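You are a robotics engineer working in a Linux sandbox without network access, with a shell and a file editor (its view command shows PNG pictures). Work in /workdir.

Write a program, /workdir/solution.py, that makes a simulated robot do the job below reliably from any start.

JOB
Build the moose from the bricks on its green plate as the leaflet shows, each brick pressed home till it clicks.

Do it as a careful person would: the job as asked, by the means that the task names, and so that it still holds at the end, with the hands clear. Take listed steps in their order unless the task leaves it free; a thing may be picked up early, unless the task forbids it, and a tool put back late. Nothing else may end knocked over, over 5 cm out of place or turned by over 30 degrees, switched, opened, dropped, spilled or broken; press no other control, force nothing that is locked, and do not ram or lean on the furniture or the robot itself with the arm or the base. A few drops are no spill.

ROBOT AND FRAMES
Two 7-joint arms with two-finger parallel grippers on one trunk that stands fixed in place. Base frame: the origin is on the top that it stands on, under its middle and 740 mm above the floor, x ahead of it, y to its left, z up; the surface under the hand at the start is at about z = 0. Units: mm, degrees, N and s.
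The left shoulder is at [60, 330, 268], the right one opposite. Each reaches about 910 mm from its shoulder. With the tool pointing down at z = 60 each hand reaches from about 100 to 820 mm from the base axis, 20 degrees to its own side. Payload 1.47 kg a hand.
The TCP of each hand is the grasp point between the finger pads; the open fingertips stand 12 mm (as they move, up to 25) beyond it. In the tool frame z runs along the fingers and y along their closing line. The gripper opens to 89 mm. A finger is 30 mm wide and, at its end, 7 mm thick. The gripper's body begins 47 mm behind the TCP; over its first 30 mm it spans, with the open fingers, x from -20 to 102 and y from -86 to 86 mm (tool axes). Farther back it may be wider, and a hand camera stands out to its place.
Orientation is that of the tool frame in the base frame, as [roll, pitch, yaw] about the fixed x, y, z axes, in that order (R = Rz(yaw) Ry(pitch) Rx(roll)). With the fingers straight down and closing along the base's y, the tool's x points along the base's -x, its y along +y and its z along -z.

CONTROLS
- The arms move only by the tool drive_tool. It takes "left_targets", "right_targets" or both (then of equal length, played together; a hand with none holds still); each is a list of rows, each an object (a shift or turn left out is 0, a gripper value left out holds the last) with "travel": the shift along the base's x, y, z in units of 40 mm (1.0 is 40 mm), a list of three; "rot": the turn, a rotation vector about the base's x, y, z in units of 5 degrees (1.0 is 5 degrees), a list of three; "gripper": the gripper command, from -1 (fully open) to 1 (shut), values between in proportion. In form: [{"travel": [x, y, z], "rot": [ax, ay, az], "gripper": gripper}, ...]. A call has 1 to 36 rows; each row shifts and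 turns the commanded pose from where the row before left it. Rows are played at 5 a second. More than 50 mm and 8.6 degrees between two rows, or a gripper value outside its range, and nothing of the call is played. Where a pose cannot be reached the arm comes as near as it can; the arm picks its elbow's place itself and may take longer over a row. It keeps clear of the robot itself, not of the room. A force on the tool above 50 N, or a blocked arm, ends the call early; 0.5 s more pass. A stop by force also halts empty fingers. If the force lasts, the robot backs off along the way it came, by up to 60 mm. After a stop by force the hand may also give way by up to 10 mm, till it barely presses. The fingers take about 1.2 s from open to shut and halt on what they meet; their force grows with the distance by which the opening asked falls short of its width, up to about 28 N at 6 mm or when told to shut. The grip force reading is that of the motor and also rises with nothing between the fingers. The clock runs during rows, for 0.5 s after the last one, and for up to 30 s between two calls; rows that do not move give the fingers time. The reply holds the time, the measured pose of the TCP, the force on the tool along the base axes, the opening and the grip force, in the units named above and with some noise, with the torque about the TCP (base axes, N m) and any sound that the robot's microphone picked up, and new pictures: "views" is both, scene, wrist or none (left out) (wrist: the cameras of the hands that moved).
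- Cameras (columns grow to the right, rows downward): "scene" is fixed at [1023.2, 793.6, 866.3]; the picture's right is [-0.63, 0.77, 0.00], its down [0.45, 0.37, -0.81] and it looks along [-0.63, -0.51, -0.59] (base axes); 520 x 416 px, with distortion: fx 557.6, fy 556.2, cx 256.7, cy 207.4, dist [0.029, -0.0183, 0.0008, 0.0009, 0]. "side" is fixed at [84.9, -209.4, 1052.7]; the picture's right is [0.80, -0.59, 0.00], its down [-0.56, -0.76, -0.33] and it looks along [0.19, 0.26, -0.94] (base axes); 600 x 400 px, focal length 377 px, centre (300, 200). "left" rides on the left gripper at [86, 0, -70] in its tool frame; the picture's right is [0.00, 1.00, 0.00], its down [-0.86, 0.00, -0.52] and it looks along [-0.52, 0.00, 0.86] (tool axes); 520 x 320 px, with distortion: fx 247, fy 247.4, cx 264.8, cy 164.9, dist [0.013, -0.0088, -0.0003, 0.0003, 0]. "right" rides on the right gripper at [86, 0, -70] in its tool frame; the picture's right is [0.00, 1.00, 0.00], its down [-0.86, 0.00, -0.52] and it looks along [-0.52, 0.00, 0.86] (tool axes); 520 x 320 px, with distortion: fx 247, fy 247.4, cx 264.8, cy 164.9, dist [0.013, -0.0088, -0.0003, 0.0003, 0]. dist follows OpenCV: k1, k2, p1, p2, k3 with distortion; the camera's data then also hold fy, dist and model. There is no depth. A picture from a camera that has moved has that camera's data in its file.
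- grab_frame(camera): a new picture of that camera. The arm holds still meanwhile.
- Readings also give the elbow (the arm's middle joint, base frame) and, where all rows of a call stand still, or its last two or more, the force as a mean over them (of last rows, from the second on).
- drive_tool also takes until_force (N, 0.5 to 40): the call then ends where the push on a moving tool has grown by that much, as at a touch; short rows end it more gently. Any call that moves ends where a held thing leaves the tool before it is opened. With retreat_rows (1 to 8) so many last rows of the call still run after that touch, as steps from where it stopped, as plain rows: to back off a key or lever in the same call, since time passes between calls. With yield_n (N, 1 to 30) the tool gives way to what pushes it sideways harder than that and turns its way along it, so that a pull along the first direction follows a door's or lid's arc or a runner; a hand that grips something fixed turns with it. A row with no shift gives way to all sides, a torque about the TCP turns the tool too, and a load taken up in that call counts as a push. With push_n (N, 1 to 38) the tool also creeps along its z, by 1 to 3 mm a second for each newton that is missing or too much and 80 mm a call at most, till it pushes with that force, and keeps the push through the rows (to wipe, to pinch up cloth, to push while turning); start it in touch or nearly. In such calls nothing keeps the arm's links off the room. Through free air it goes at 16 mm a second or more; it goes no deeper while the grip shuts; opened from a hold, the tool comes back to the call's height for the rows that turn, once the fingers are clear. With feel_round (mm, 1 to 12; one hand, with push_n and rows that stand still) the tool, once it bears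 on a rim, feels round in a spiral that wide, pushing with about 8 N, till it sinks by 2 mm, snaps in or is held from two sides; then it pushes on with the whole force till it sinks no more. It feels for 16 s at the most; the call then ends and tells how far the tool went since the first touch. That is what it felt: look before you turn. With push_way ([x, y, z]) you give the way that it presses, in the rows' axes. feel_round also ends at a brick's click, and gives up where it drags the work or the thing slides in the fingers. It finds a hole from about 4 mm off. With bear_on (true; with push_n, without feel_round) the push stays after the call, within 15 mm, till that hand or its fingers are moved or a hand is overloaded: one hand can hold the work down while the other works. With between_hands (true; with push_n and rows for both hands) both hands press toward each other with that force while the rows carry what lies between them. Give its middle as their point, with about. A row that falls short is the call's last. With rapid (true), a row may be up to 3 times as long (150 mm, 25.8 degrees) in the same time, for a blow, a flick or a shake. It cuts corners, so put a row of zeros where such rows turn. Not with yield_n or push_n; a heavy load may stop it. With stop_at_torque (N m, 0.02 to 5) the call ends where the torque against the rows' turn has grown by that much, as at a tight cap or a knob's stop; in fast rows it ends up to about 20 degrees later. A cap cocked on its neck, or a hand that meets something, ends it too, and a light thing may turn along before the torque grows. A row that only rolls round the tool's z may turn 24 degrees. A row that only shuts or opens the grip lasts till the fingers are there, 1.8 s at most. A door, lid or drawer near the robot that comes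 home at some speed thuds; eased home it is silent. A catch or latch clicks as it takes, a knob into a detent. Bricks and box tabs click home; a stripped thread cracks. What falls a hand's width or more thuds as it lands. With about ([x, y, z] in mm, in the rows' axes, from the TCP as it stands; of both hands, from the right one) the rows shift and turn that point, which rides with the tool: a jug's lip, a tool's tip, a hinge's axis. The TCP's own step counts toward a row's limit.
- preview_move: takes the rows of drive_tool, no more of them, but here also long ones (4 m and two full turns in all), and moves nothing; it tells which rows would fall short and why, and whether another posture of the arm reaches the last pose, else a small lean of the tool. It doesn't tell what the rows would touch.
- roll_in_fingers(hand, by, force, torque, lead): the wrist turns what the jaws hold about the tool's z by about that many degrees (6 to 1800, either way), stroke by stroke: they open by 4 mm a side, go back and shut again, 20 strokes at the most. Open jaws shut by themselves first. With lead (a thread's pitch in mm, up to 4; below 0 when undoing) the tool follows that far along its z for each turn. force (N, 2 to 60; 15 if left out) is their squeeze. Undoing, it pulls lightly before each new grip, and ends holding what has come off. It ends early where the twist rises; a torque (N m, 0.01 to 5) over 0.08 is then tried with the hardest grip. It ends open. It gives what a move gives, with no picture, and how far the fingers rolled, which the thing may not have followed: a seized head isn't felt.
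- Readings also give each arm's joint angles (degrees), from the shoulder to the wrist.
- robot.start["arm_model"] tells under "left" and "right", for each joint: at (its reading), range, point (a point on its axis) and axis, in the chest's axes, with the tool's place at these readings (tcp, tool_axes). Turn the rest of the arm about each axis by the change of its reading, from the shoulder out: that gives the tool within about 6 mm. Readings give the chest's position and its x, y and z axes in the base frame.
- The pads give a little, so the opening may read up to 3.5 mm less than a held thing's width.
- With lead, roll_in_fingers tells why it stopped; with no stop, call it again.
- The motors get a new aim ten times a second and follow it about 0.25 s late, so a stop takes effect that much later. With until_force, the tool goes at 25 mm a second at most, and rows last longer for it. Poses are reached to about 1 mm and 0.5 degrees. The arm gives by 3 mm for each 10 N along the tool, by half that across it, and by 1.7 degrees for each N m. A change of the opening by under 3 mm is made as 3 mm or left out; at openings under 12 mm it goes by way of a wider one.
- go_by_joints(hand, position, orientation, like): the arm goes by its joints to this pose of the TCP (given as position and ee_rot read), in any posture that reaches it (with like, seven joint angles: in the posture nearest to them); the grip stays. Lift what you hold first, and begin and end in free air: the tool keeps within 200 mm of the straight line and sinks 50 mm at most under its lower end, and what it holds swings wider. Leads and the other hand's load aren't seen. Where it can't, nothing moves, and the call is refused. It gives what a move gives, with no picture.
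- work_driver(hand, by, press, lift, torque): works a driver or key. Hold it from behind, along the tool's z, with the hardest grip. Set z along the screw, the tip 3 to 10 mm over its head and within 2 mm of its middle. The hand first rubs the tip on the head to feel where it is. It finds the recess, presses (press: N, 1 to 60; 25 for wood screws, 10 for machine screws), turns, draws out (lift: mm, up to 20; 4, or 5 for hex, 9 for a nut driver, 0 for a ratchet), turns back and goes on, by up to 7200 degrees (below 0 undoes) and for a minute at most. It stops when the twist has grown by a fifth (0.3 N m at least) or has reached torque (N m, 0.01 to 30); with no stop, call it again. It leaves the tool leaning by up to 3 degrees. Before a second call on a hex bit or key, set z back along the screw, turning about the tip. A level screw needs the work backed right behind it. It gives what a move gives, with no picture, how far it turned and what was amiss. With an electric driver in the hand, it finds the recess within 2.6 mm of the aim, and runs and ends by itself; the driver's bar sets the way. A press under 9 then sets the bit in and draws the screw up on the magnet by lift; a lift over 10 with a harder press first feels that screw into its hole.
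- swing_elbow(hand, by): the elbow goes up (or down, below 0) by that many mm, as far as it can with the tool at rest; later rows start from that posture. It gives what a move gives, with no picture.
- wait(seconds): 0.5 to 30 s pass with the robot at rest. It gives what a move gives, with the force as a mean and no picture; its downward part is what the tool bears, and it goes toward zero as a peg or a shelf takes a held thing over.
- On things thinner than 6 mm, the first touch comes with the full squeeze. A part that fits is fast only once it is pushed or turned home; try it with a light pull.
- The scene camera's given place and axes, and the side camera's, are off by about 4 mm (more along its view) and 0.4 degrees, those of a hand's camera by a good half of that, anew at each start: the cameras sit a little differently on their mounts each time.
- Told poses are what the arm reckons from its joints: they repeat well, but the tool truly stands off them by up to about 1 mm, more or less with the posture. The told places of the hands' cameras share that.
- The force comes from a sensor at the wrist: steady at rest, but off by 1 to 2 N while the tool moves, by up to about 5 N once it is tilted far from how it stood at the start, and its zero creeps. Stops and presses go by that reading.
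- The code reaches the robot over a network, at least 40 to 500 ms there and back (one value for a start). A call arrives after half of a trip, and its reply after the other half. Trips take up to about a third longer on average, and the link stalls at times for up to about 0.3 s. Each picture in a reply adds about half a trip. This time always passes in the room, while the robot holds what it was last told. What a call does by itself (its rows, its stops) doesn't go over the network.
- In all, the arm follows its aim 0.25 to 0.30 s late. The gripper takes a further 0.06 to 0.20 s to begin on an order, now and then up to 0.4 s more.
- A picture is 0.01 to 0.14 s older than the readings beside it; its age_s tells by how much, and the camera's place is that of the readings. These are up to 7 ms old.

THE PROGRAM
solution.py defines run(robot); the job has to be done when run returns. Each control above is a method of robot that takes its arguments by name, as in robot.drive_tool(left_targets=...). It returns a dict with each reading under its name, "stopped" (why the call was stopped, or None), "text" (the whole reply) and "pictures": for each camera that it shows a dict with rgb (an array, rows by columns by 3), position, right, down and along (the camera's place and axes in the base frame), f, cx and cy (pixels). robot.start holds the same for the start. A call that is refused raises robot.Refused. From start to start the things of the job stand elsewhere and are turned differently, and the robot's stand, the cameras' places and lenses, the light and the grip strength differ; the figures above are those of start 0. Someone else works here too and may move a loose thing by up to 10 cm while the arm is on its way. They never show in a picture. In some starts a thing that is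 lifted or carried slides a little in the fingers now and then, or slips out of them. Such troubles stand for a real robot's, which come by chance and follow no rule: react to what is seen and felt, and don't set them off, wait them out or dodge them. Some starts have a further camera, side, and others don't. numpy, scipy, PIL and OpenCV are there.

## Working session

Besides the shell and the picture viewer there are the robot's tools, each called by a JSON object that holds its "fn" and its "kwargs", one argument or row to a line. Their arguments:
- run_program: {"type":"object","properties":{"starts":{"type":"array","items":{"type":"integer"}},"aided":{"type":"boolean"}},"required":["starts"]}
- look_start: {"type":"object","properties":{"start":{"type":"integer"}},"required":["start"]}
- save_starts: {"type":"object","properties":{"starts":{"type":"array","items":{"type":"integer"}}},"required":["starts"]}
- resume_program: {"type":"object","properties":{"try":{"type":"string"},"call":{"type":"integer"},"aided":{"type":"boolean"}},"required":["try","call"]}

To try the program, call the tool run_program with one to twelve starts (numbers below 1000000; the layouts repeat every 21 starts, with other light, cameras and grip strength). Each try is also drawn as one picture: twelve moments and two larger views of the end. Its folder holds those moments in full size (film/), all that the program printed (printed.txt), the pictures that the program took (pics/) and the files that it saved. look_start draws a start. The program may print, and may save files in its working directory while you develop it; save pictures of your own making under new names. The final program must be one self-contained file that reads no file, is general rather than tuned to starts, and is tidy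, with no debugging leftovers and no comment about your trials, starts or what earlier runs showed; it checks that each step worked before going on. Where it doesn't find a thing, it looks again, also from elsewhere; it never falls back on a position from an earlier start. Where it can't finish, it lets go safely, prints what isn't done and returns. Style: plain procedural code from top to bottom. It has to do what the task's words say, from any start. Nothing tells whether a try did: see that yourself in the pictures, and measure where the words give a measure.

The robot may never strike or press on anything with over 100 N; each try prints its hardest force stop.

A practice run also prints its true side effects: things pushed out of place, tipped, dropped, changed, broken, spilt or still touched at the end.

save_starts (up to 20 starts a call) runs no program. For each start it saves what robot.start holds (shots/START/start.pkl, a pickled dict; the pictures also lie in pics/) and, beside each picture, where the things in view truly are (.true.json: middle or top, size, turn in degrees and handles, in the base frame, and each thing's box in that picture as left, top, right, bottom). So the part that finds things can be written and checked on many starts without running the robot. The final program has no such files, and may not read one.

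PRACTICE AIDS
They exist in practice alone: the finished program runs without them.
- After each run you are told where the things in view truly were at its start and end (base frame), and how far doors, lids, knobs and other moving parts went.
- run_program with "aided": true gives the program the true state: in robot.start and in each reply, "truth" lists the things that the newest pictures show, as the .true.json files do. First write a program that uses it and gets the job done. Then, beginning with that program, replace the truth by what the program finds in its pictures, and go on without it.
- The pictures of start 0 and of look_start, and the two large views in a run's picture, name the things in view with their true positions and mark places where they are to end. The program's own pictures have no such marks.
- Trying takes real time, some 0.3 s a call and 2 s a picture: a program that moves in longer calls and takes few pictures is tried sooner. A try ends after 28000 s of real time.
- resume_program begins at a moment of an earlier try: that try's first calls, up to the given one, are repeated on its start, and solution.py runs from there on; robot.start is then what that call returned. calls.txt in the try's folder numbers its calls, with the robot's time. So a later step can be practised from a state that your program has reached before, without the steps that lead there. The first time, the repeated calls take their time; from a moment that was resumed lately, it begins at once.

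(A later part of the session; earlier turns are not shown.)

```bash
cd /workdir/runs && ls | tail -15 && awk '/^14 beige flat/{f=1} f' 020_start67/log.txt | cut -c1-260 | head -120
```

```text
019_start44
019_start47
019_start49
020_start51
020_start54
020_start55
020_start56
020_start57
020_start58
020_start59
020_start60
020_start61
020_start67
020_start74
020_start83
14 beige flat [ 300. -380. 9.] right -0.4 t 679.1 1251
  seen [ 0.1 -0.4 0.1 0. 0. -0.3] 0.41 101 v67 err [-0.1, 0.3, 0.4] -0.4 False ['flat 101', '2x6 84']
  load [-0.1 -0.3 -0.6 -0. 0. 0.1] 0.36
  model [1.9 0.1 0.7 0.1 0. 0.5] 0.10 [ 0.12 -0.06 -0.08 -0.14 -0.16] v68 err [-1.1, 1.2, 1.0] 0.0
  sought [ 1.9 0.1 0.7 0.1 -0. 0.5] [ 0.11 -0.06 -0.13 -0.06] v68 err [-1.1, 1.2, 1.0] 0.0
  model [ 2. 0.2 -0. 0.1 -0. 0.1] 0.08 [ 0.08 -0.09 -0.05 -0.15 -0.14] v71 err [-1.0, 1.3, 0.3] -0.4
  sought [ 2. 0.2 -0.2 0.1 0. 0.1] [ 0.08 -0.05 -0.08 -0.13 0.08 -0.05 -0.08 -0.14 -0.14 -0.16 -0.17 -0.17] v71 err [-1.0, 1.3, 0.1] -0.4
14 beige flat [360. 260. 9.] left -0.4 t 750.8 1361
  seen [ 0.5 -0.2 0.1 -0. 0. 0.3] 0.52 127 v72 err [-0.7, 0.6, 0.4] 0.3 False ['flat 127', '2x6 63']
  load [-0.1 0.2 0.1 0. -0.1 -0. ] 0.49
  model [ 2.5 -0.2 0.4 -0.1 0.1 -0. ] 0.31  v73 err [-0.5, 0.9, 0.7] -0.5
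  push 2.7/9 2.1/13 at [ 0. -0.5] drift [0.3 0.4] [0.1 2.8]
  model [-3.8 0.6 0.7 -0.1 0.2 0.1] 0.33  v74 err [-0.3, 0.5, 1.0] -0.4
  push 1.8/6 -0.1/8 CLICK at [0. 0.7] drift [-0.5 0.1] [-0.8 1.6]
15 beige slope [ 229. -328. 9.] None t 796.2 1437
  move slope right [212 -9 39 -31 9 12 0] 0 [ 345. -115. 39.] 803.0
  seen [-0.3 -0.1 -0.1 -0. -0. -0.7] 0.34 31 v75 False ['slope 43', 'slope 32']
  loose 3 [('slope', [229, -329, 9], 1.0, 0.34)] missing []
15 beige slope [ 229. -329. 9.] None t 825.2 1477
  move slope right [217 -9 39 -30 9 12 0] 0 [ 351. -115. 39.] 825.2
  seen [-0.3 -0. -0. -0. -0. -0.3] 0.33 30 v79 True []
15 beige slope [ 345. -115. 9.] left 0.0 t 869.5 1524
  seen [ 0.9 0.2 0.2 0. -0. 0.2] 0.52 49 v80 False ['slope 50', '2x2 35']
  load [ 0.3 0.1 0.1 -0. 0.8 0. ] [ 0.29 0.18 -0.06 0.17 -0.38 -0.17 0.12 0.15]
  model [ 0.5 -0.3 0.5 -0. 0.1 -0.1] 0.40  v81 err [-0.8, 0.1, 0.8] 0.5
  push 4.4/4 4.3/6 4.3/6 at [ 2.2 -0.6] drift [0.5 0. ] [ 0.4 -0.1]
  load [ 0.1 0.1 -0.3 -0. 0.2 0. ] [ 0.28 0.09 0.03 -0.16 -0.33 -0.21 0.11 0.07]
  model [-0.1 -0. 0.4 -0.1 0.2 0. ] 0.38  v82 err [-0.9, 0.2, 0.7] 0.5
  bearing [ 0.1 -1.9 4.2 -0.2 -0.1 -0.1] [-0.4 0.1 0.1 -0. 0. 0. ]
  push 3.6/3 3.6/6 at [ 0.2 -0.6] drift [ 0.6 -0.5] [ 0.1 -0.2]
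  load [ 0.1 -0.1 0.2 0. 1.6 -0. ] 0.31
  model [ 0.3 -0.2 0.3 0. 0.2 0.1] 0.38  v83 err [-0.6, -0.1, 0.6] -0.4
  bearing [ 0.3 0.2 3.6 0.3 -0.1 0.2] [-0. -0.1 -0. 0. 0. -0. ]
  push 4.4/6 at [ 0.6 -0.5] drift [ 0.1 -0.4] [-1.3 1.1]
  load [ 0.1 -0.1 -0.1 -0. 0.7 0. ] 0.31
  model [ 0.1 1.3 0.3 -0. 0.2 0.1] 0.38  v84 err [-0.6, 0.2, 0.6] -0.3
  bearing [ 0.6 -1.8 4.2 -0.1 0. 0.1] [-0.4 -0.1 0.2 -0. 0. 0. ]
   ['heard: pop']
  push 3.4/3 3.1/5 3.1/5 POP at [ 0.2 -0.6] drift [ 0.6 -0.1] [ 0.5 -0.4]
  model [-0.3 -0.4 0.4 0.1 0.1 -0.3] 0.34  v85 err [-0.9, -0.3, 0.7] 0.4
  push 0.2/3(0.08) CLICK at [-0.3 0.3] drift [-0.3 0.3] [-0.6 0. ]
  move slope left [373 31 33 14 -13 0 0] 0 [345. 245. 37.] 933.5
  seen [-2.9 -2.7 -1.4 -5.1 5.6 -1.8] 0.48 45 v86 False ['slope 52', 'slope 52']
16 beige slope [345. 245. 9.] left 0.2 t 961.1 1676
  seen [ 1.3 -1.2 0.1 -0. -0. -0.3] 0.53 51 v87 False ['slope 51', '2x2 39']
  load [ 0.1 0. 0.1 0. 1. -0. ] [ 0.27 0.15 -0.02 0.11 -0.36 -0.16 0.12 0.11]
  model [ 0.3 -0.4 -0.1 0.2 0.1 0.1] 0.36  v88 err [-0.7, -0.7, 0.2] 0.5
  push 4.4/6 4.4/4 4.4/7 at [ 2.7 -0.2] drift [-0.6 -0.4] [-2.3 -0.1]
  load [-0.1 0.1 0. 0. 1.1 -0. ] [ 0.27 0.13 0.15 0.11 -0.29 -0.35 0.11 0.11]
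  model [ 0.3 0.4 0.1 0.6 -0. -0.1] 0.29  v89 err [-0.4, -0.3, 0.4] 0.5
  bearing [ 0.3 2.3 4.3 -0.3 -0. 0. ] [-0.3 0.1 0.1 0. 0. -0. ]
  push 4.1/4 4.0/7 at [0.4 0.1] drift [0.3 0.4] [-0.9 1. ]
  load [-0. -0.1 -0.1 0. 1.1 -0. ] [ 0.3 0.16 0.18 0.11 -0.35 -0.39 0.14 0.14]
  model [-0.1 -0. 0.5 0.6 0.1 0. ] 0.31  v90 err [-0.5, -0.3, 0.8] 0.5
  bearing [ 0.1 -0. 4.1 0.1 0.4 0. ] [-0.3 -0.1 0. 0. 0. -0. ]
  push 4.0/5 4.0/8 at [ 0.5 -0.3] drift [-0.3 0.4] [-2. 1.3]
  load [ 0.5 0.1 -0.2 0. 1. -0. ] [ 0.29 0.18 0.16 0.13 -0.34 -0.35 0.13 0.14]
  model [0.2 0. 0.1 0.7 0. 0. ] 0.29  v91 err [-0.3, -0.3, 0.4] 0.6
  bearing [-0.1 0.5 4. -0.2 -0.1 0.1] [ 0.3 0.1 -0. 0. 0. -0. ]
  push 4.1/5 4.1/5 4.1/8 at [ 0.3 -0.1] drift [0. 0.5] [-1.7 1.4]
  load [ 0.3 -0.4 0. -0. 0.9 -0. ] 0.30
  model [-0.3 -0.3 0.3 0.6 0. 0. ] 0.30  v92 err [-0.7, -0.6, 0.6] 0.6
  bearing [-0.1 0.8 4.1 0.2 -0. 0. ] [ 0.1 -0.4 0. 0. 0. -0. ]
  push 3.9/5 3.9/7 at [ 0.5 -0.1] drift [ 0. -0.5] [-2.1 -0.7]
  load [ 0.2 0.1 -0.1 0. 1. -0. ] 0.30
  model [-0.1 0.3 0.3 0.6 0.1 0. ] 0.30  v93 err [-0.8, -0.3, 0.6] 0.6
  bearing [-0. 0.2 3.9 0.2 0.5 0. ] [-0. 0.1 -0. -0. 0. 0. ]
  push 3.9/5 3.9/7 at [-0.5 0. ] drift [-0.3 0.2] [0. 1.2]
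  load [ 0. 0.1 -0.1 0. 0.9 -0. ] 0.31
  model [ 0.1 -0.1 0.5 0.6 0.1 -0.1] 0.31  v94 err [-0.7, -0.4, 0.8] 0.5
  bearing [-0.2 -0.6 3.9 0.3 -0. 0.1] [-0.2 0.1 0. 0. 0. -0. ]
  push 3.8/4 3.8/7 at [0.1 0.7] drift [-0.1 -0.3] [-2. -0.2]
  load [-0.2 0.1 -0.2 0. 0.9 -0. ] 0.32
  model [-0.1 -0.1 0.8 0.6 0.1 0. ] 0.29  v95 err [-0.8, -0.5, 1.1] 0.5
  bearing [ 0.8 -0.4 3.8 0.2 -0. 0.1] [-0.5 0.1 -0. 0. 0. -0. ]
  push 4.1/5 4.1/7 at [ 0.1 -1.1] drift [-0.7 0.1] [-2.2 0.1]
  load [ 1.2 0.1 -0.1 0. 1. -0. ] 0.32
  model [ 0.2 0.4 0.1 0.7 0. -0. ] 0.27  v96 err [-0.6, -0.1, 0.4] 0.5
  bearing [-1. 0.8 4.1 -0.2 -0.1 0.1] [ 1. 0.1 -0. -0. 0. 0. ]
16 beige slope [ 330. -100. 9.] right -0.1 t 1067.8 1870
  seen [-0.6 0.1 0.1 -0. 0. -0.2] 0.37 35 v97 False ['slope 35', '2x2 25']
  shut 23.9 0.0 [-0.3 0.2 0.8]
  loose 2 [('slope', [260, -129, 9], 1.0, 0.42)] missing []
16 beige slope [ 260. -129. 9.] right -0.5 t 1100.0 1904
  seen [ 0.5 0. 0. -0. -0. 0.6] 0.37 35 v101 True []
  load [ 0.2 -0.1 -0.5 -0. 0.3 0. ] [ 0.2 0.09 -0.09 -0.13 -0.37 -0.26 0. 0.03]
  model [-0.8 0.3 0.4 0.6 0. 0. ] 0.24  v102 err [-1.3, 0.2, 0.7] 0.6
   ['heard: pop']
  push 4.5/4 POP at [2.1 0.4] drift [ 0.4 -0.9] [-0.7 -1.5]
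  model [-0.1 -0.4 0.7 0.2 0.1 0.2] 0.07 [ 0.11 -0.13 -0.13 -0.16 -0.14] v103 err [-1.4, -0.1, 1.0] 0.8
  sought [-0.1 -0.4 0.7 0.2 0.1 0.2] [ 0.07 -0.17 -0.2 -0.23] v103 err [-1.4, -0.1, 1.0] 0.8
  model [-0. 0.2 0.7 0.9 0. -0.3] 0.24  v106 err [-1.4, 0.3, 1.0] 0.2
   piece 15 0.07 False
   piece 14 0.28 True
   piece 13 0.14 False
   piece 12 0.27 True
   piece 11 -0.01 True
   piece 10 0.02 False
   piece 9 -0.18 True
   piece 8 0.12 False
   piece 7 0.37 False
   piece 6 0.03 True
   piece 5 0.58 True
   piece 4 -0.17 True
   piece 3 0.13 True
   piece 2 0.34 True
   piece 1 0.19 True
   piece 0 0.28 True
  model [-0. -1.4 0. 0.3 0.1 0.6] 0.19 [ 0.14 -0.07 -0.08 -0.07 -0.12] v107 err [-1.4, -1.0, 0.3] 0.9
  push 0.5/4(-0.05) 0.4/9(-0.00) 0.3/17(0.11) 0.3/22(0.16) 0.2/28(0.16) 0.2/29(0.16) 0.2/34r(0.27) 0.2/32r(0.14) 0.2/33r(0.10) 0.2/32r(0.23) 0.2/36r(0.30) 0.2/31(0.14) at [-0. -0.] drift [-0.1 -0.3] [0.1 1.1]
  model [ 0.1 1.4 1. 0.1 -0.2 -0.6] 0.08 [ 0.08 -0.12 -0.12 -0.17 -0.14] v108 err [-1.3, 0.4, 1.3] 0.3
  sought [ 0.1 1.4 1. 0.1 -0.2 -0.6] [ 0.08 -0.13 -0.09 -0.19] v108 err [-1.3, 0.4, 1.3] 0.3
  model [ 0.4 1.6 0.6 0.4 -0.1 -0.8] 0.21  v111 err [-1.0, 0.6, 0.9] 0.1
   piece 15 0.14 False
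   piece 14 0.34 True
   piece 13 0.23 False
   piece 12 0.34 True
   piece 11 0.04 True
   piece 9 -0.16 True
   piece 8 0.14 False
```

```bash
cd /workdir/w && cat sv2.py sv.py && python3 sv2.py 020_start67:84o 020_start67:88o 020_start67:89o 020_start67:96o 020_start67:102o 020_start67:103o && awk '/^14 beige flat/{f=1} f' ../runs/020_start67/log.txt | cut -c1-200 | sed -n 121,260p | grep -v '   piece'
```

```text
import sys; from sv import *
ims=[]
for a in sys.argv[1:]:
    r,n=a.split(':'); r=r if '_' in r else '018_start'+r
    v,d=loadv(r,int(n.rstrip('o')))
    items=[]
    if n.endswith('o'):
        items=[(model_edges(SCENE['built']),SCENE['plate'],model_boxes(SCENE['plate'],SCENE['built'],studs=0,grow=-.5),(255,0,255))]
        items+=[(SHAPES[l['shape']]['edges'],v['tool']@l['grip'],(),(255,255,0)) for h,l in SCENE['load'].items() if h==v['hand']]
    im=draw(v,items,z=2,crop=(140,40,390,320)); cv2.putText(im,a,(5,20),0,.7,(255,255,255),2); ims.append(im)
grid(ims,3)
# show stored views with overlays: sv.py run_dir n1 n2 ...
import sys,pickle; sys.path.insert(0,'/workdir')
from solution import *
def loadv(run,n):
    d=pickle.load(open(f'/workdir/runs/{run}/v/{n:03d}.pkl','rb')); MOUNT.update(d['MOUNT']); SCENE.update(d['SCENE'])
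    return screened(make_view(d['pic'],d['hand'],d['tool']),d['blockers']+hand_boxes(d['tool'],d['width'])[:6]),d
def draw(view,items=(),z=2,gamma=.6,crop=None):
    im=cv2.resize(((view['rgb'][...,::-1]/255)**gamma*255).astype(np.uint8),None,fx=z,fy=z,interpolation=cv2.INTER_CUBIC)
    for edges,frame,boxes,col in items:
        for u in (outline(view,edges,frame,boxes)[1]+.5)*z-.5: cv2.circle(im,(int(round(u[0]*16)),int(round(u[1]*16))),12,col,-1,cv2.LINE_AA,4)
    return im if crop is None else im[crop[1]*z:crop[3]*z,crop[0]*z:crop[2]*z]
def grid(ims,n):
    ims=ims+[ims[0]*0]*(-len(ims)%n)
    cv2.imwrite('/workdir/w/a.png',np.vstack([np.hstack(ims[i:i+n]) for i in range(0,len(ims),n)]))
if __name__=='__main__':
    ims=[]
    for n in sys.argv[2:]:
        v,d=loadv(sys.argv[1],int(n.rstrip('o')))
        items=[]
        if n.endswith('o'):
            items=[(model_edges(SCENE['built']),SCENE['plate'],model_boxes(SCENE['plate'],SCENE['built'],studs=0,grow=-.5),(255,0,255))]
            items+=[(SHAPES[t['shape']]['edges'],t['pose'],(),(0,255,255)) for t in SCENE['loose']]
            items+=[(SHAPES[l['shape']]['edges'],v['tool']@l['grip'],(),(255,255,0)) for h,l in SCENE['load'].items() if h==v['hand']]
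        ims.append(draw(v,items,z=2,crop=(90,20,430,320)))
    grid(ims,2)
  model [-0. -0.2 0.3 -0. 0.2 -0.3] 0.23  v112 err [-1.0, 0.4, 0.6] -0.2
  stopped right stopped in row 1 (right hand): the force on the tool passed its limit at 56 N (the reading [ 3.7 3.8 16. 0. -0.3 0. ]
  push 0.4/3(0.03) 0.5/12(0.13) 0.5/18(0.19) 0.5/24(0.24) 0.4/32(0.36) 0.5/32r(0.37) 0.5/31r(0.19) 0.3/32r(0.11) 0.2/33r(0.22) 0.2/37r(0.23) 0.1/3(0.01) at [-0.1 -1.3] drift [-0.9 -4.5] [-0.4 -1. ]
  model [ 0.2 1.9 0.5 0.5 -0.1 -0.2] 0.05 [ 0.05 -0.13 -0.13 -0.12 -0.18] v113 err [-1.8, 0.2, 0.8] -0.4
  sought [ 0.5 2.6 0.5 0.4 -0. 0.3] [ 0.09 -0.17 -0.18 -0.19] v113 err [-1.5, 1.0, 0.8] 0.1
  model [ 0.6 2.8 0.4 0.3 -0.1 0. ] 0.21  v116 err [-1.4, 1.2, 0.7] -0.2
  model [ 0. 0.2 0.8 0.5 -0. -0. ] 0.22  v119 err [-1.4, 1.3, 1.1] -0.2
  model [ 0.2 -0.1 0.5 0.4 0.1 0.2] 0.19 [ 0.19 -0.06 -0.05 -0.04 -0.06] v147 err [-1.2, 1.2, 0.8] 0.0
  loose 3 [('round', [199, 446, 7], 0.36, 0.1), ('long slope', [-53, 38, 0], 1.0, 0.06), ('round', [208, -399, 8], -0.0, 0.07)] missing [15]
  model [ 0.2 -0. 0.5 0.5 0.1 -0.1] 0.20 [ 0.2 -0.06 -0.04 -0.05 -0.06] v175 err [-1.0, 1.2, 0.8] -0.1
  loose 2 [('long slope', [228, 475, 3], 0.94, 0.08)] missing [15, 18]
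  model [ 0.1 -0.1 0.8 0.4 0.1 -0. ] 0.19 [ 0.19 -0.06 -0.05 -0.05 -0.06] v203 err [-1.0, 1.1, 1.1] -0.1
  loose 2 [('long slope', [228, 475, 3], 0.94, 0.06), ('round', [200, 446, 8], 0.36, 0.1)] missing [15]
  model [-0.1 0.1 0.6 0.4 0.1 -0. ] 0.20 [ 0.2 -0.06 -0.04 -0.04 -0.06] v231 err [-1.1, 1.2, 0.9] -0.1
  loose 2 [('long slope', [228, 475, 3], 0.95, 0.07), ('round', [200, 445, 8], 0.36, 0.1), ('round', [207, -399, 8], -0.0, 0.06)] missing [15]
  model [ 0. -0.2 0.6 0.4 0. 0.1] 0.20 [ 0.2 -0.06 -0.04 -0.04 -0.06] v259 err [-1.0, 1.0, 0.9] -0.1
  loose 2 [('long slope', [228, 475, 3], 0.94, 0.06), ('round', [200, 445, 8], 0.36, 0.1)] missing [15]
  model [-0.1 0.2 0.7 0.4 0.1 0. ] 0.20 [ 0.2 -0.06 -0.05 -0.04 -0.06] v287 err [-1.1, 1.2, 1.0] -0.1
  loose 2 [('long slope', [228, 475, 3], 0.94, 0.07), ('round', [200, 445, 7], 0.36, 0.11), ('round', [208, -399, 8], -0.0, 0.08), ('round', [53, -31, 8], -0.0, 0.06)] missing [15]
  model [-0. -0. 0.5 0.4 0.1 0. ] 0.19 [ 0.19 -0.06 -0.04 -0.05 -0.06] v315 err [-1.1, 1.1, 0.8] -0.0
  loose 2 [('long slope', [228, 475, 3], 0.94, 0.07), ('round', [199, 445, 7], 0.36, 0.1), ('round', [-60, 39, 8], -0.0, 0.15), ('round', [208, -399, 8], -0.0, 0.08)] missing [15]
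  model [ 0.1 0. 0.6 0.4 0. -0.1] 0.20 [ 0.2 -0.05 -0.05 -0.04 -0.06] v343 err [-1.1, 1.1, 0.9] -0.1
  loose 2 [('long slope', [228, 475, 3], 0.94, 0.06), ('round', [199, 445, 7], 0.37, 0.11), ('round', [208, -399, 8], -0.0, 0.07)] missing [15]
END built 15 joints 14 clock 1998.8 real 2887 cpu 268 MB 294
```

View /workdir/w/a.png

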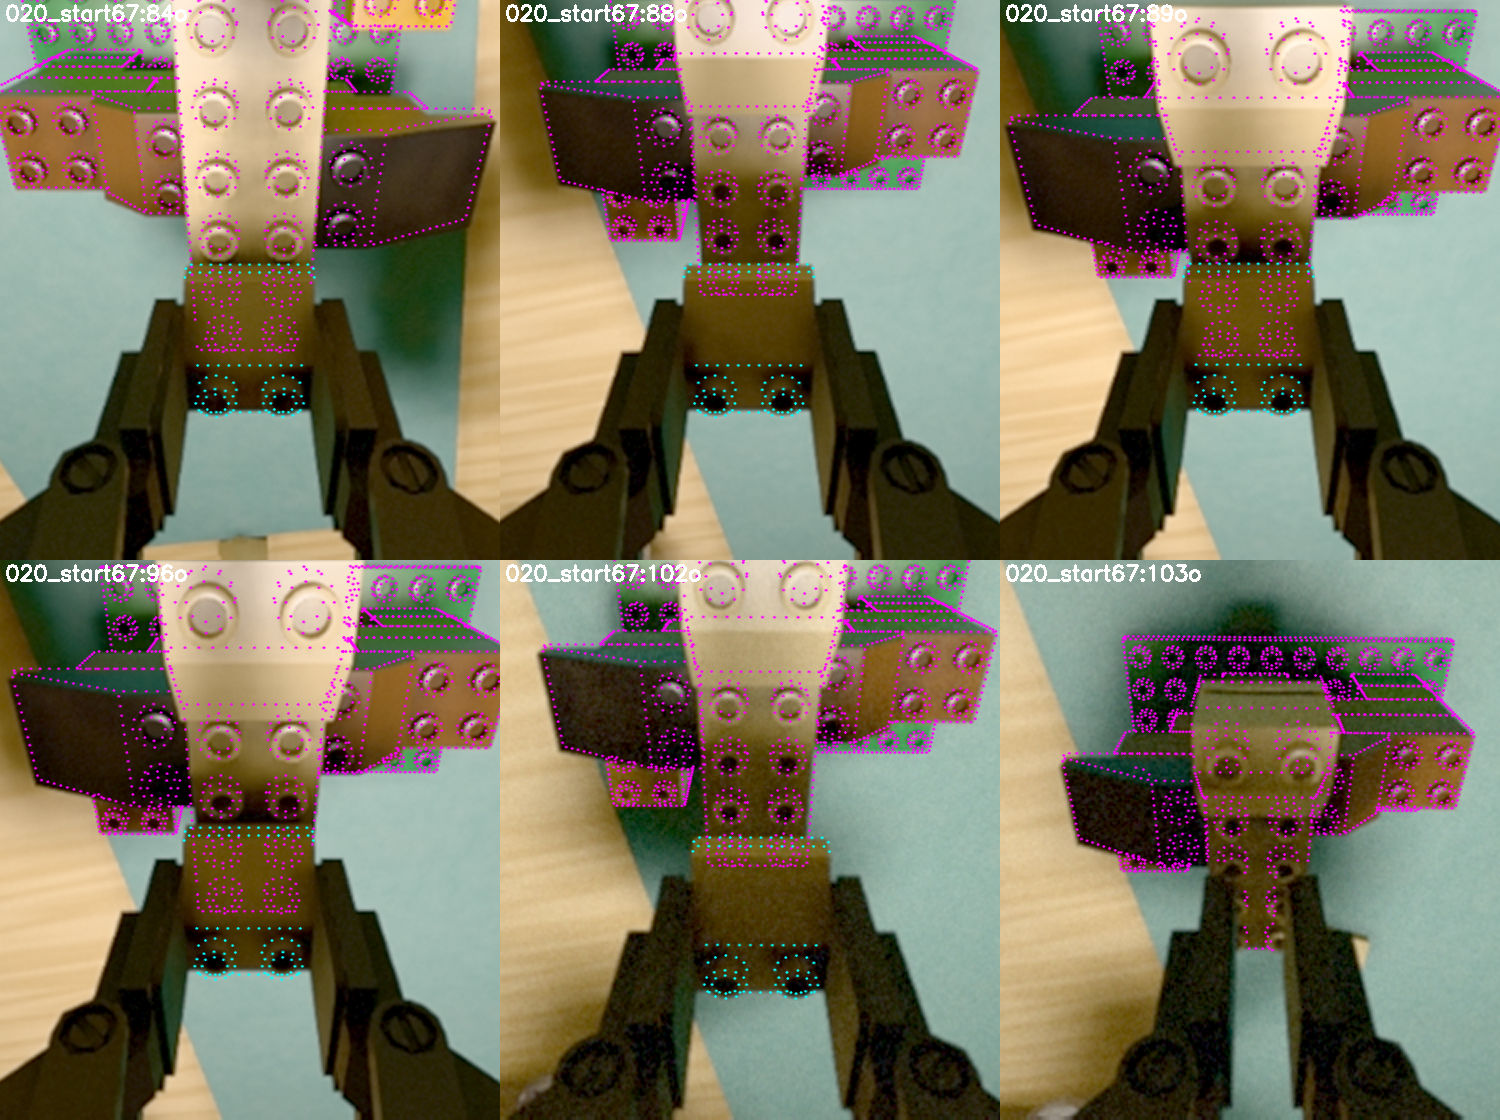

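```bash
cd /workdir/runs && ls 020_start67 020_start67/film | head -40; grep -l feel_round */calls.txt | head; for s in 51 54 55 56 58 59 61 74 83; do echo "== $s"; awk '/^14 beige flat/{f=1} f' 020_start$s/log.txt | grep -E '^1[4-8] |push|pop|stopped|LOST' | sed -E 's/drift.*//; s/\([-0-9.]+\)//g' | awk '{printf "%s |", substr($0,1,70)} END {print ""}' | sed -E 's/  push//g; s/beige //g; s/\[[-0-9. ]+\] (left|right)[-0-9. t]+/\1/g' | cut -c1-1500; done
```

```text
020_start67:
calls.txt
cp
film
film.png
log.txt
pics
printed.txt
solution.py
v

020_start67/film:
00_0s.png
01_57s.png
02_106s.png
03_186s.png
04_291s.png
05_452s.png
06_699s.png
07_909s.png
08_1124s.png
09_1315s.png
10_1624s.png
11_1999s.png
== 51
14 flat right| 2.7/8 1.6/13 at [-0.5 0.1]  | 0.8/7 -0.3/11 CLICK at [-0.5 0.6]  |15 slope left| 4.3/3 4.2/5 4.2/7 at [ 2.6 -0. ]  | 3.2/3 3.2/4 3.0/5 2.8/7 at [-0.3 -0.4]  |16 slope right| 4.6/4 4.3/5 4.3/6 at [ 2.9 -0.2]  | 3.5/2 3.3/4 3.1/5 3.1/5 3.0/6 at [-0. 0.4]  | 2.3/7 1.7/12 0.9/15 -0.9/18 -1.8/22 CLICK -2.5/28 CLICK at [-0. |17 round right| 4.2/3 4.0/4 at [ 2.7 -0.1]  | 3.9/4 3.8/4 3.9/4 3.6/5 at [-0.1 -0. ]  |   ['heard: pop'] | 3.1/1 2.7/2 POP at [ 0.2 -0.3]  | -0.3/3 CLICK at [-1.5 -1.2]  |17 round right| 5.5/6 at [3. 0.1]  |   ['heard: pop'] | 4.1/2 4.1/4 4.1/4 3.8/5 POP at [-0.9 0.5]  | -0.2/3 CLICK at [-1.1 -0.7]  |17 round right| 5.2/5 at [2.9 0.5]  |   ['heard: pop'] | -0.2/3 CLICK at [-0.9 -0.9]  |17 round right| 3.6/2 3.5/4 at [2.8 0.1]  | 4.1/2 4.1/4 at [-0.5 -0. ]  | 4.0/3 4.0/4 at [-0.6 -0.5]  | 4.1/5 at [ 0.1 -0.3]  |   ['heard: pop, click'] | 3.5/1 2.8/3 2.7/4 2.7/4 1.3/4 1.1/4 1.1/4 -0.1/5 -0.2/4 POP, CL | 0.2/4 CLICK at [-0.6 0.6]  |18 round right| 4.2/3 4.2/5 at [2.6 0.5]  | 3.3/2 3.2/3 2.9/4 2.9/4 2.2/4 2.2/4 2.0/4 1.6/4 1.2/4 0.4/4 CLI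 |
== 54
14 flat right| 3.2/8 2.1/12 at [0.2 0.2]  | 1.2/4 0.2/8 -0.1/14 CLICK at [-0.4 0.8]  |15 slope right| 4.3/4 4.3/5 4.3/6 4.2/7 at [2.5 0.3]  | 4.1/5 4.1/6 at [-0.3 0.2]  | 4.1/2 4.1/7 at [ 0.3 -0.2]  | 4.2/5 4.2/6 4.2/6 at [-0.2 -0.3]  | 4.1/4 4.1/5 4.1/5 4.1/7 at [ 0.8 -0.3]  | 3.4/2 2.8/6 2.8/6 at [-0.4 -0.1]  |16 slope left|   ['heard: pop'] | 4.5/5 4.5/7 POP at [3.2 0.3]  | 0.4/4 CLICK at [-0.8 -0.5]  |16 slope left|   ['heard: pop'] | 4.7/4 POP at [2.3 0.4]  | 0.4/3 CLICK at [-0.1 -1. ]  |16 slope left| 4.5/4 4.4/6 4.4/5 4.4/8 at [2.9 0.5]  | 2.9/2 2.8/4 2.6/7 at [-0.3 -0.5]  | 3.0/7 2.2/13 0.2/16 -0.7/19 CLICK -1.4/24 CLICK at [-0.5 -0.1]  |17 round left| 4.2/2 4.0/4 at [ 2.5 -0.7]  | 3.3/2 2.8/4 2.8/4 2.3/4 2.2/4 2.1/4 0.0/4 CLICK at [-0.4 0.2]  |18 round left| 4.7/4 4.5/3 4.5/3 4.4/5 at [ 2.5 -0.2]  | 3.3/1 3.1/2 2.2/3 1.2/3 0.3/3 0.3/3 0.0/4 CLICK at [-1. 0.1]  |
== 55
14 flat right| 2.7/10 2.6/15 2.3/20 at [0.7 0.4]  | 2.0/8 0.5/11 CLICK at [0.1 0. ]  |15 slope left| 4.5/4 4.5/5 4.5/6 at [1.8 0.2]  | 4.1/4 4.0/5 4.0/7 at [-0.1 0. ]  | 4.2/4 4.2/6 at [-0.2 -0.2]  | 4.0/3 4.0/5 4.0/7 at [-0. 0.]  | 4.0/4 4.0/6 at [0.8 0.2]  | 3.1/2 2.9/5 2.7/6 at [-1.1 0. ]  |16 slope right| 4.4/6 4.4/6 at [ 2.1 -0.6]  | 3.4/4 3.3/4 3.1/6 at [-0.3 0.2]  | 2.9/7 2.3/12 1.4/15 -0.3/17 -0.9/24 CLICK -1.4/30 -2.5/33 CLICK |17 round left| 3.9/3 3.8/4 at [2.5 0.1]  | 4.4/3 4.4/4 at [-1.1 -0. ]  | 4.2/4 2.6/2 2.1/4 2.1/4 1.2/3 0.3/3 -0.2/4 CLICK at [-0.2 0.1]  |18 round left| 4.1/4 3.9/4 3.9/4 3.9/6 at [2.9 0.3]  | 4.2/5 at [ 0.2 -0.2]  | 4.2/4 4.2/4 4.2/4 4.2/5 at [-0.1 0.2]  | 4.0/4 4.0/4 4.0/3 3.8/6 at [-0.6 -0.3]  |   ['heard: pop'] | 0.3/4 CLICK at [-0.8 -0.5]  |18 round left| 3.7/3 3.7/4 3.7/4 3.6/4 3.6/6 at [ 2.6 -0.3]  |   ['heard: pop'] | 0.4/3 CLICK at [-1.1 -0.5]  |18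 round left| 3.8/2 3.8/5 at [2.7 0.4]  | 4.0/3 4.0/4 4.0/4 4.0/4 4.0/6 at [-0.2 -0. ]  |   ['heard: pop'] | 4.1/1 4.1/4 POP at [-0.6 -0. ]  | 0.1/3 CLICK at [-0.8 -0.6]  |18 round left| 3.9/3 3.9/4 at [2.4 0.2]  | 4.0/2 4.0/4 4.0/4 3.9/6 at [-0.1 -0.2]  | 3.7/2 3.7/4 at [-0.5 -0. ]  | 3.8/2 3.7/4 at [-0. 0.2]  | 4.1/0 3.8/4 3.8/4 3.8/6 at [0.7 0.4]  |   ['heard: pop'] | 3.5/2 3.5/4 POP at [-1.1 0.5]  | 0.4/3 CLICK at [-0.8 -0.8]  |18 round left| 3.6/2 3.6/4 at [ 2.5 -0.1]  | 4.1/2 4.1/4 at [-0.1 -0.1]  | 4.2/4 4.2/4 at [ 0. -0.]  | 4.0/2 4.0/5 at [-0.6 -0.2]  | 4.0/3 4.0/5 at [0.3 0. ]  | 4.
== 56
14 flat left| 2.5/7 1.4/10 at [ 0.3 -0.1]  | 1.6/6 0.2/8 CLICK at [ 0.1 -0.1]  |15 slope left| 4.2/4 4.2/5 4.1/7 at [2.2 0.3]  | 3.4/2 3.1/4 2.8/6 at [-0.7 -0.3]  |16 slope left| 4.6/5 4.6/6 at [2.3 0.4]  |   ['heard: pop'] | 3.0/4 3.0/4 2.9/6 POP at [-0.2 -0.4]  | 2.9/8 CLICK 2.4/12 1.2/16 0.0/18 -1.2/22 CLICK -2.0/27 CLICK at |17 round [ 87. 211. 0.] None t 815.4 1555 |17 round left| 4.1/2 3.9/4 3.9/4 3.9/4 3.7/5 at [ 2.5 -0.4]  | 4.1/3 4.4/4 4.4/4 4.3/4 3.8/6 at [0.1 0. ]  |   ['heard: pop'] | 0.0/2 CLICK at [-1.2 1.1]  |17 round left| 3.9/3 3.9/3 3.9/3 3.7/5 at [ 2.5 -0.3]  | 3.1/2 2.6/2 2.1/4 1.7/4 0.9/3 0.7/4 0.2/3 0.0/4 CLICK at [-1. - |18 round [ 87. 211. 0.] None t 934.6 1743 |18 round [ 87. 211. 0.] None t 966.1 1781 |18 round left| 6.1/7 at [3. 0.7]  | 4.0/2 4.0/5 at [-0.6 0.1]  | 3.8/3 2.8/3 2.8/3 2.2/4 1.9/4 1.1/4 1.1/3 0.4/4 -0.2/3 CLICK at |
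== 58
14 flat [ 22. -453. 0.] None t 885.3 1793 |14 flat right| 3.1/9 2.1/13 at [-0.5 0.2]  | 2.2/8 0.4/10 CLICK at [-0.5 0.2]  |15 slope right| 4.7/4 4.6/6 at [2.4 0. ]  | 3.4/3 3.0/5 3.0/5 2.9/5 2.5/7 at [-0.2 0.3]  |16 slope left| 4.7/5 4.5/5 4.5/5 4.5/6 4.5/8 at [ 2.4 -0.1]  | 3.4/4 3.4/5 3.2/6 at [0.1 0.1]  | 3.3/6 2.9/10 2.0/14 1.3/16 -0.2/18 CLICK -0.8/22 -1.3/26 CLICK  |17 round [71. 31. 0.] None t 1111.5 2128 |17 round right| 4.1/3 4.1/4 4.1/4 4.0/6 at [ 3. -0.5]  | 4.1/4 4.1/4 at [-0.1 0.3]  | 3.9/3 3.9/4 at [-0.6 0.4]  | 4.1/3 4.0/5 at [-1. 0.2]  | 4.2/1 4.2/4 4.2/6 at [ 0.6 -0.2]  | 4.0/4 4.0/4 4.0/4 at [-0.9 0.3]  |   ['heard: pop', 'stops so far: 1, the hardest at 52 N'] | 3.7/3 POP at [-0.3 0.9]  | 0.3/5 CLICK at [-0.2 -0.4]  |17 round right| 3.8/1 3.7/4 3.7/4 3.7/4 3.7/6 at [3. 0.1]  |   ['heard: pop', 'stops so far: 1, the hardest at 52 N'] | 4.1/3 4.1/4 4.2/3 4.0/5 POP at [0.3 0.1]  | 0.4/4 CLICK at [-0.6 -1. ]  |17 round right| 4.0/2 4.0/4 4.0/4 3.9/5 at [3.1 0.1]  | 4.0/3 4.0/4 at [-0.1 0.4]  | 3.9/1 4.0/4 at [-0.1 0.4]  | 3.9/1 3.9/4 3.9/4 3.8/6 at [-0.4 -0.5]  | 3.8/1 3.7/4 at [ 0.4 -0. ]  | 3.8/1 3.8/4 at [-1. 0.2]  |   ['heard: pop', 'stops so far: 1, the hardest at 52 N'] | 3.6/3 POP at [-0.2 0.9]  | 0.5/4 CLICK at [ 0.1 -1.6]  |17 round right| 4.2/2 3.8/4 at [ 2.9 -0.5]  | 4.2/3 4.1/4 at [-1. 0.]  | 4.2/2 4.2/4 4.2/4 at [-0.6 -0.1]  | 3.9/2 3.9/4 at [-0.4 0.4]  | 3.9/3 3.8/4 at [-0.2 0.1]  |   ['heard: pop', 'stops so far: 1, the hardest at 52 N'] | 4.0/4 
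== 59
14 flat left| 3.2/9 2.3/13 at [ 0.5 -0.3]  | 1.9/8 0.3/11 CLICK at [ 0.5 -0.2]  |15 slope left| 4.5/4 4.5/7 at [2.7 0.3]  | 3.8/4 3.8/6 at [ 0.4 -0.2]  | 3.2/1 2.8/5 2.7/6 at [-0.6 -0.2]  |16 slope [259. 133. 9.] None t 832.0 1540 |16 slope left| 4.7/4 4.5/4 4.5/6 at [ 1.2 -0.5]  | 3.2/2 3.0/6 at [-0. -0.1]  | 2.6/8 2.3/12 0.5/15 -0.2/18 CLICK -0.6/25 -1.7/30 CLICK at [-0. |17 round left| 4.2/3 4.1/4 4.1/4 4.0/5 at [2. 0.1]  | 3.2/2 2.6/2 2.3/4 1.4/3 0.7/3 -0.2/3 CLICK at [-0.5 -0.4]  |18 round left| 4.5/3 4.2/5 at [ 2.8 -0.5]  | 3.4/2 3.0/4 2.6/4 2.6/4 0.8/3 0.8/3 0.2/4 CLICK at [-0. -0.5]  |
== 61
14 flat right| 3.2/9 2.2/13 at [ 0.1 -0.2]  | 1.8/7 -0.1/10 CLICK at [0.1 0.4]  |15 slope [ 214. -387. 9.] None t 749.6 1277 |  stopped right stopped in row 5 (right hand): the held thing left the |  LOST [ 352. -325. 99.] |15 slope right| 5.2/6 at [2.1 0. ]  | 3.5/2 3.3/4 2.3/7 at [-0.2 0. ]  |16 slope right| 3.8/3 3.8/6 at [ 2.6 -0.2]  | 2.8/3 2.8/4 2.8/7 at [ 0.5 -0.5]  | 2.2/8 1.5/13 0.5/17 -0.8/20 CLICK -1.6/26 CLICK at [-0.2 0.7]  |17 round right| 4.4/4 4.4/3 3.6/3 3.6/3 2.7/3 CLICK at [2.8 0. ]  |18 round right| 4.8/4 4.8/4 4.8/4 4.8/4 4.2/6 at [ 2.6 -0.2]  |   ['heard: pop'] | 4.3/2 4.2/5 POP at [-0.6 -0.1]  | -0.1/5 CLICK at [-0.4 1.4]  |18 round right| 5.5/6 at [ 2.6 -0.4]  | 2.9/2 2.4/4 2.4/4 1.3/3 1.2/3 0.6/4 0.6/3 0.1/3 CLICK at [-0.6  |
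== 74
14 flat right| 3.5/8 2.2/11 at [-0.1 -0. ]  | 1.9/6 0.2/9 CLICK at [-0. 0.1]  |15 slope [ 27. -189. 0.] None t 1078.4 1773 |15 slope right| 4.4/4 4.4/5 4.3/7 at [2.8 0.2]  | 3.2/3 2.9/4 2.7/6 at [0.1 0.4]  |16 slope left| 4.8/5 4.8/7 at [ 2.3 -0. ]  |   ['heard: pop'] | 3.9/5 3.9/7 POP at [-0. -0.]  | 0.7/5 CLICK at [-0.1 -0.7]  |16 slope right|   ['heard: pop'] | 4.7/4 4.5/7 POP at [2.6 0.3]  | 0.2/2 CLICK at [-0.1 0.8]  |16 slope left| 4.4/4 4.4/6 at [ 3. -0.2]  |   ['heard: pop'] | 0.7/4 CLICK at [-0.3 -1. ]  |16 slope right| 4.5/4 4.5/6 at [ 2.3 -0.1]  | 3.3/2 2.7/6 at [-0.3 0.2]  | 2.8/6 2.1/12 1.1/16 -0.8/18 CLICK -1.6/23 CLICK at [-0.6 0.2]  |17 round right| 4.0/3 4.0/3 4.0/3 3.9/5 at [3.1 0.4]  | 3.2/1 2.8/4 2.7/3 2.7/3 1.5/4 1.4/4 1.4/4 1.4/3 -0.1/3 -0.1/3 - |18 round [153. 423. 0.] None t 1445.3 2298 |18 round left| 4.4/4 4.0/3 4.3/3 4.3/6 at [2.8 0.1]  | 3.9/3 3.9/5 at [-0.4 -0. ]  |   ['heard: pop'] | 3.5/1 3.5/5 3.4/4 3.4/4 POP at [-0.5 -0.1]  | 0.7/3 CLICK at [-0.4 -0.9]  |18 round left| 3.7/3 3.7/4 3.7/4 3.7/3 3.6/6 at [ 2.5 -0.2]  | 4.1/2 4.1/4 4.0/5 at [-0.5 0.3]  | 2.8/1 2.4/4 2.4/4 2.1/4 1.5/3 0.9/4 0.9/4 0.5/3 0.1/4 0.1/4 0.1 |   ['heard: pop'] | 0.6/3 0.3/9 CLICK at [-0.1 -0.1]  |
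== 83
14 flat left| 2.9/9 2.3/13 at [ 0.4 -0.4]  | 2.1/8 0.4/10 CLICK at [0.2 0.1]  |15 slope [82. 31. 0.] None t 798.8 1514 |15 slope right|15 slope right| 4.6/4 4.6/6 at [2.7 0.3]  |   ['heard: pop'] | 4.1/5 4.0/4 3.9/6 POP at [0.3 0.2]  | 0.4/4 CLICK at [-0.2 -0.5]  |15 slope left| 4.9/6 at [2.5 0. ]  | 3.0/2 3.0/4 2.8/6 at [-0. -0.1]  |16 slope left| 4.7/6 at [ 2.6 -0.5]  | 4.0/4 4.0/6 at [ 0.3 -0.1]  | 4.0/5 4.0/4 3.9/5 3.9/8 at [ 0.2 -0. ]  | 4.2/6 at [ 0.3 -0.4]  | 3.9/4 3.9/6 at [1.1 0.5]  |   ['heard: pop'] | 3.9/4 POP at [-0.1 0.1]  | 0.3/2 CLICK at [-0.6 0.1]  |16 slope left| 4.2/4 4.1/7 at [3. 0.]  | 4.1/4 4.1/6 at [ 0.2 -0.2]  | 4.2/4 4.2/6 at [-0.2 0.3]  | 4.4/4 4.4/7 at [ 0.1 -0.5]  | 4.0/4 4.0/5 4.1/5 4.1/7 at [ 1.4 -0.8]  | 3.0/1 2.8/6 2.8/6 at [-0.8 -0.4]  | 2.8/8 2.2/13 0.1/16 -0.9/20 CLICK -1.5/26 CLICK at [-0.1 0.4]  |17 round right| 4.4/3 4.2/4 4.2/4 4.2/4 4.2/4 at [ 2.6 -0.3]  | 4.2/4 4.2/4 4.2/4 4.2/4 2.9/3 2.4/4 2.4/4 2.4/4 1.7/4 0.7/3 0.7 |18 round left| 4.3/3 4.2/4 4.2/4 at [2.7 0.2]  | 3.9/2 3.8/5 at [-0.2 0.5]  | 3.0/2 2.8/3 1.9/4 1.4/4 1.4/4 0.9/4 0.9/4 -0.4/2 CLICK at [-0.7 |
```

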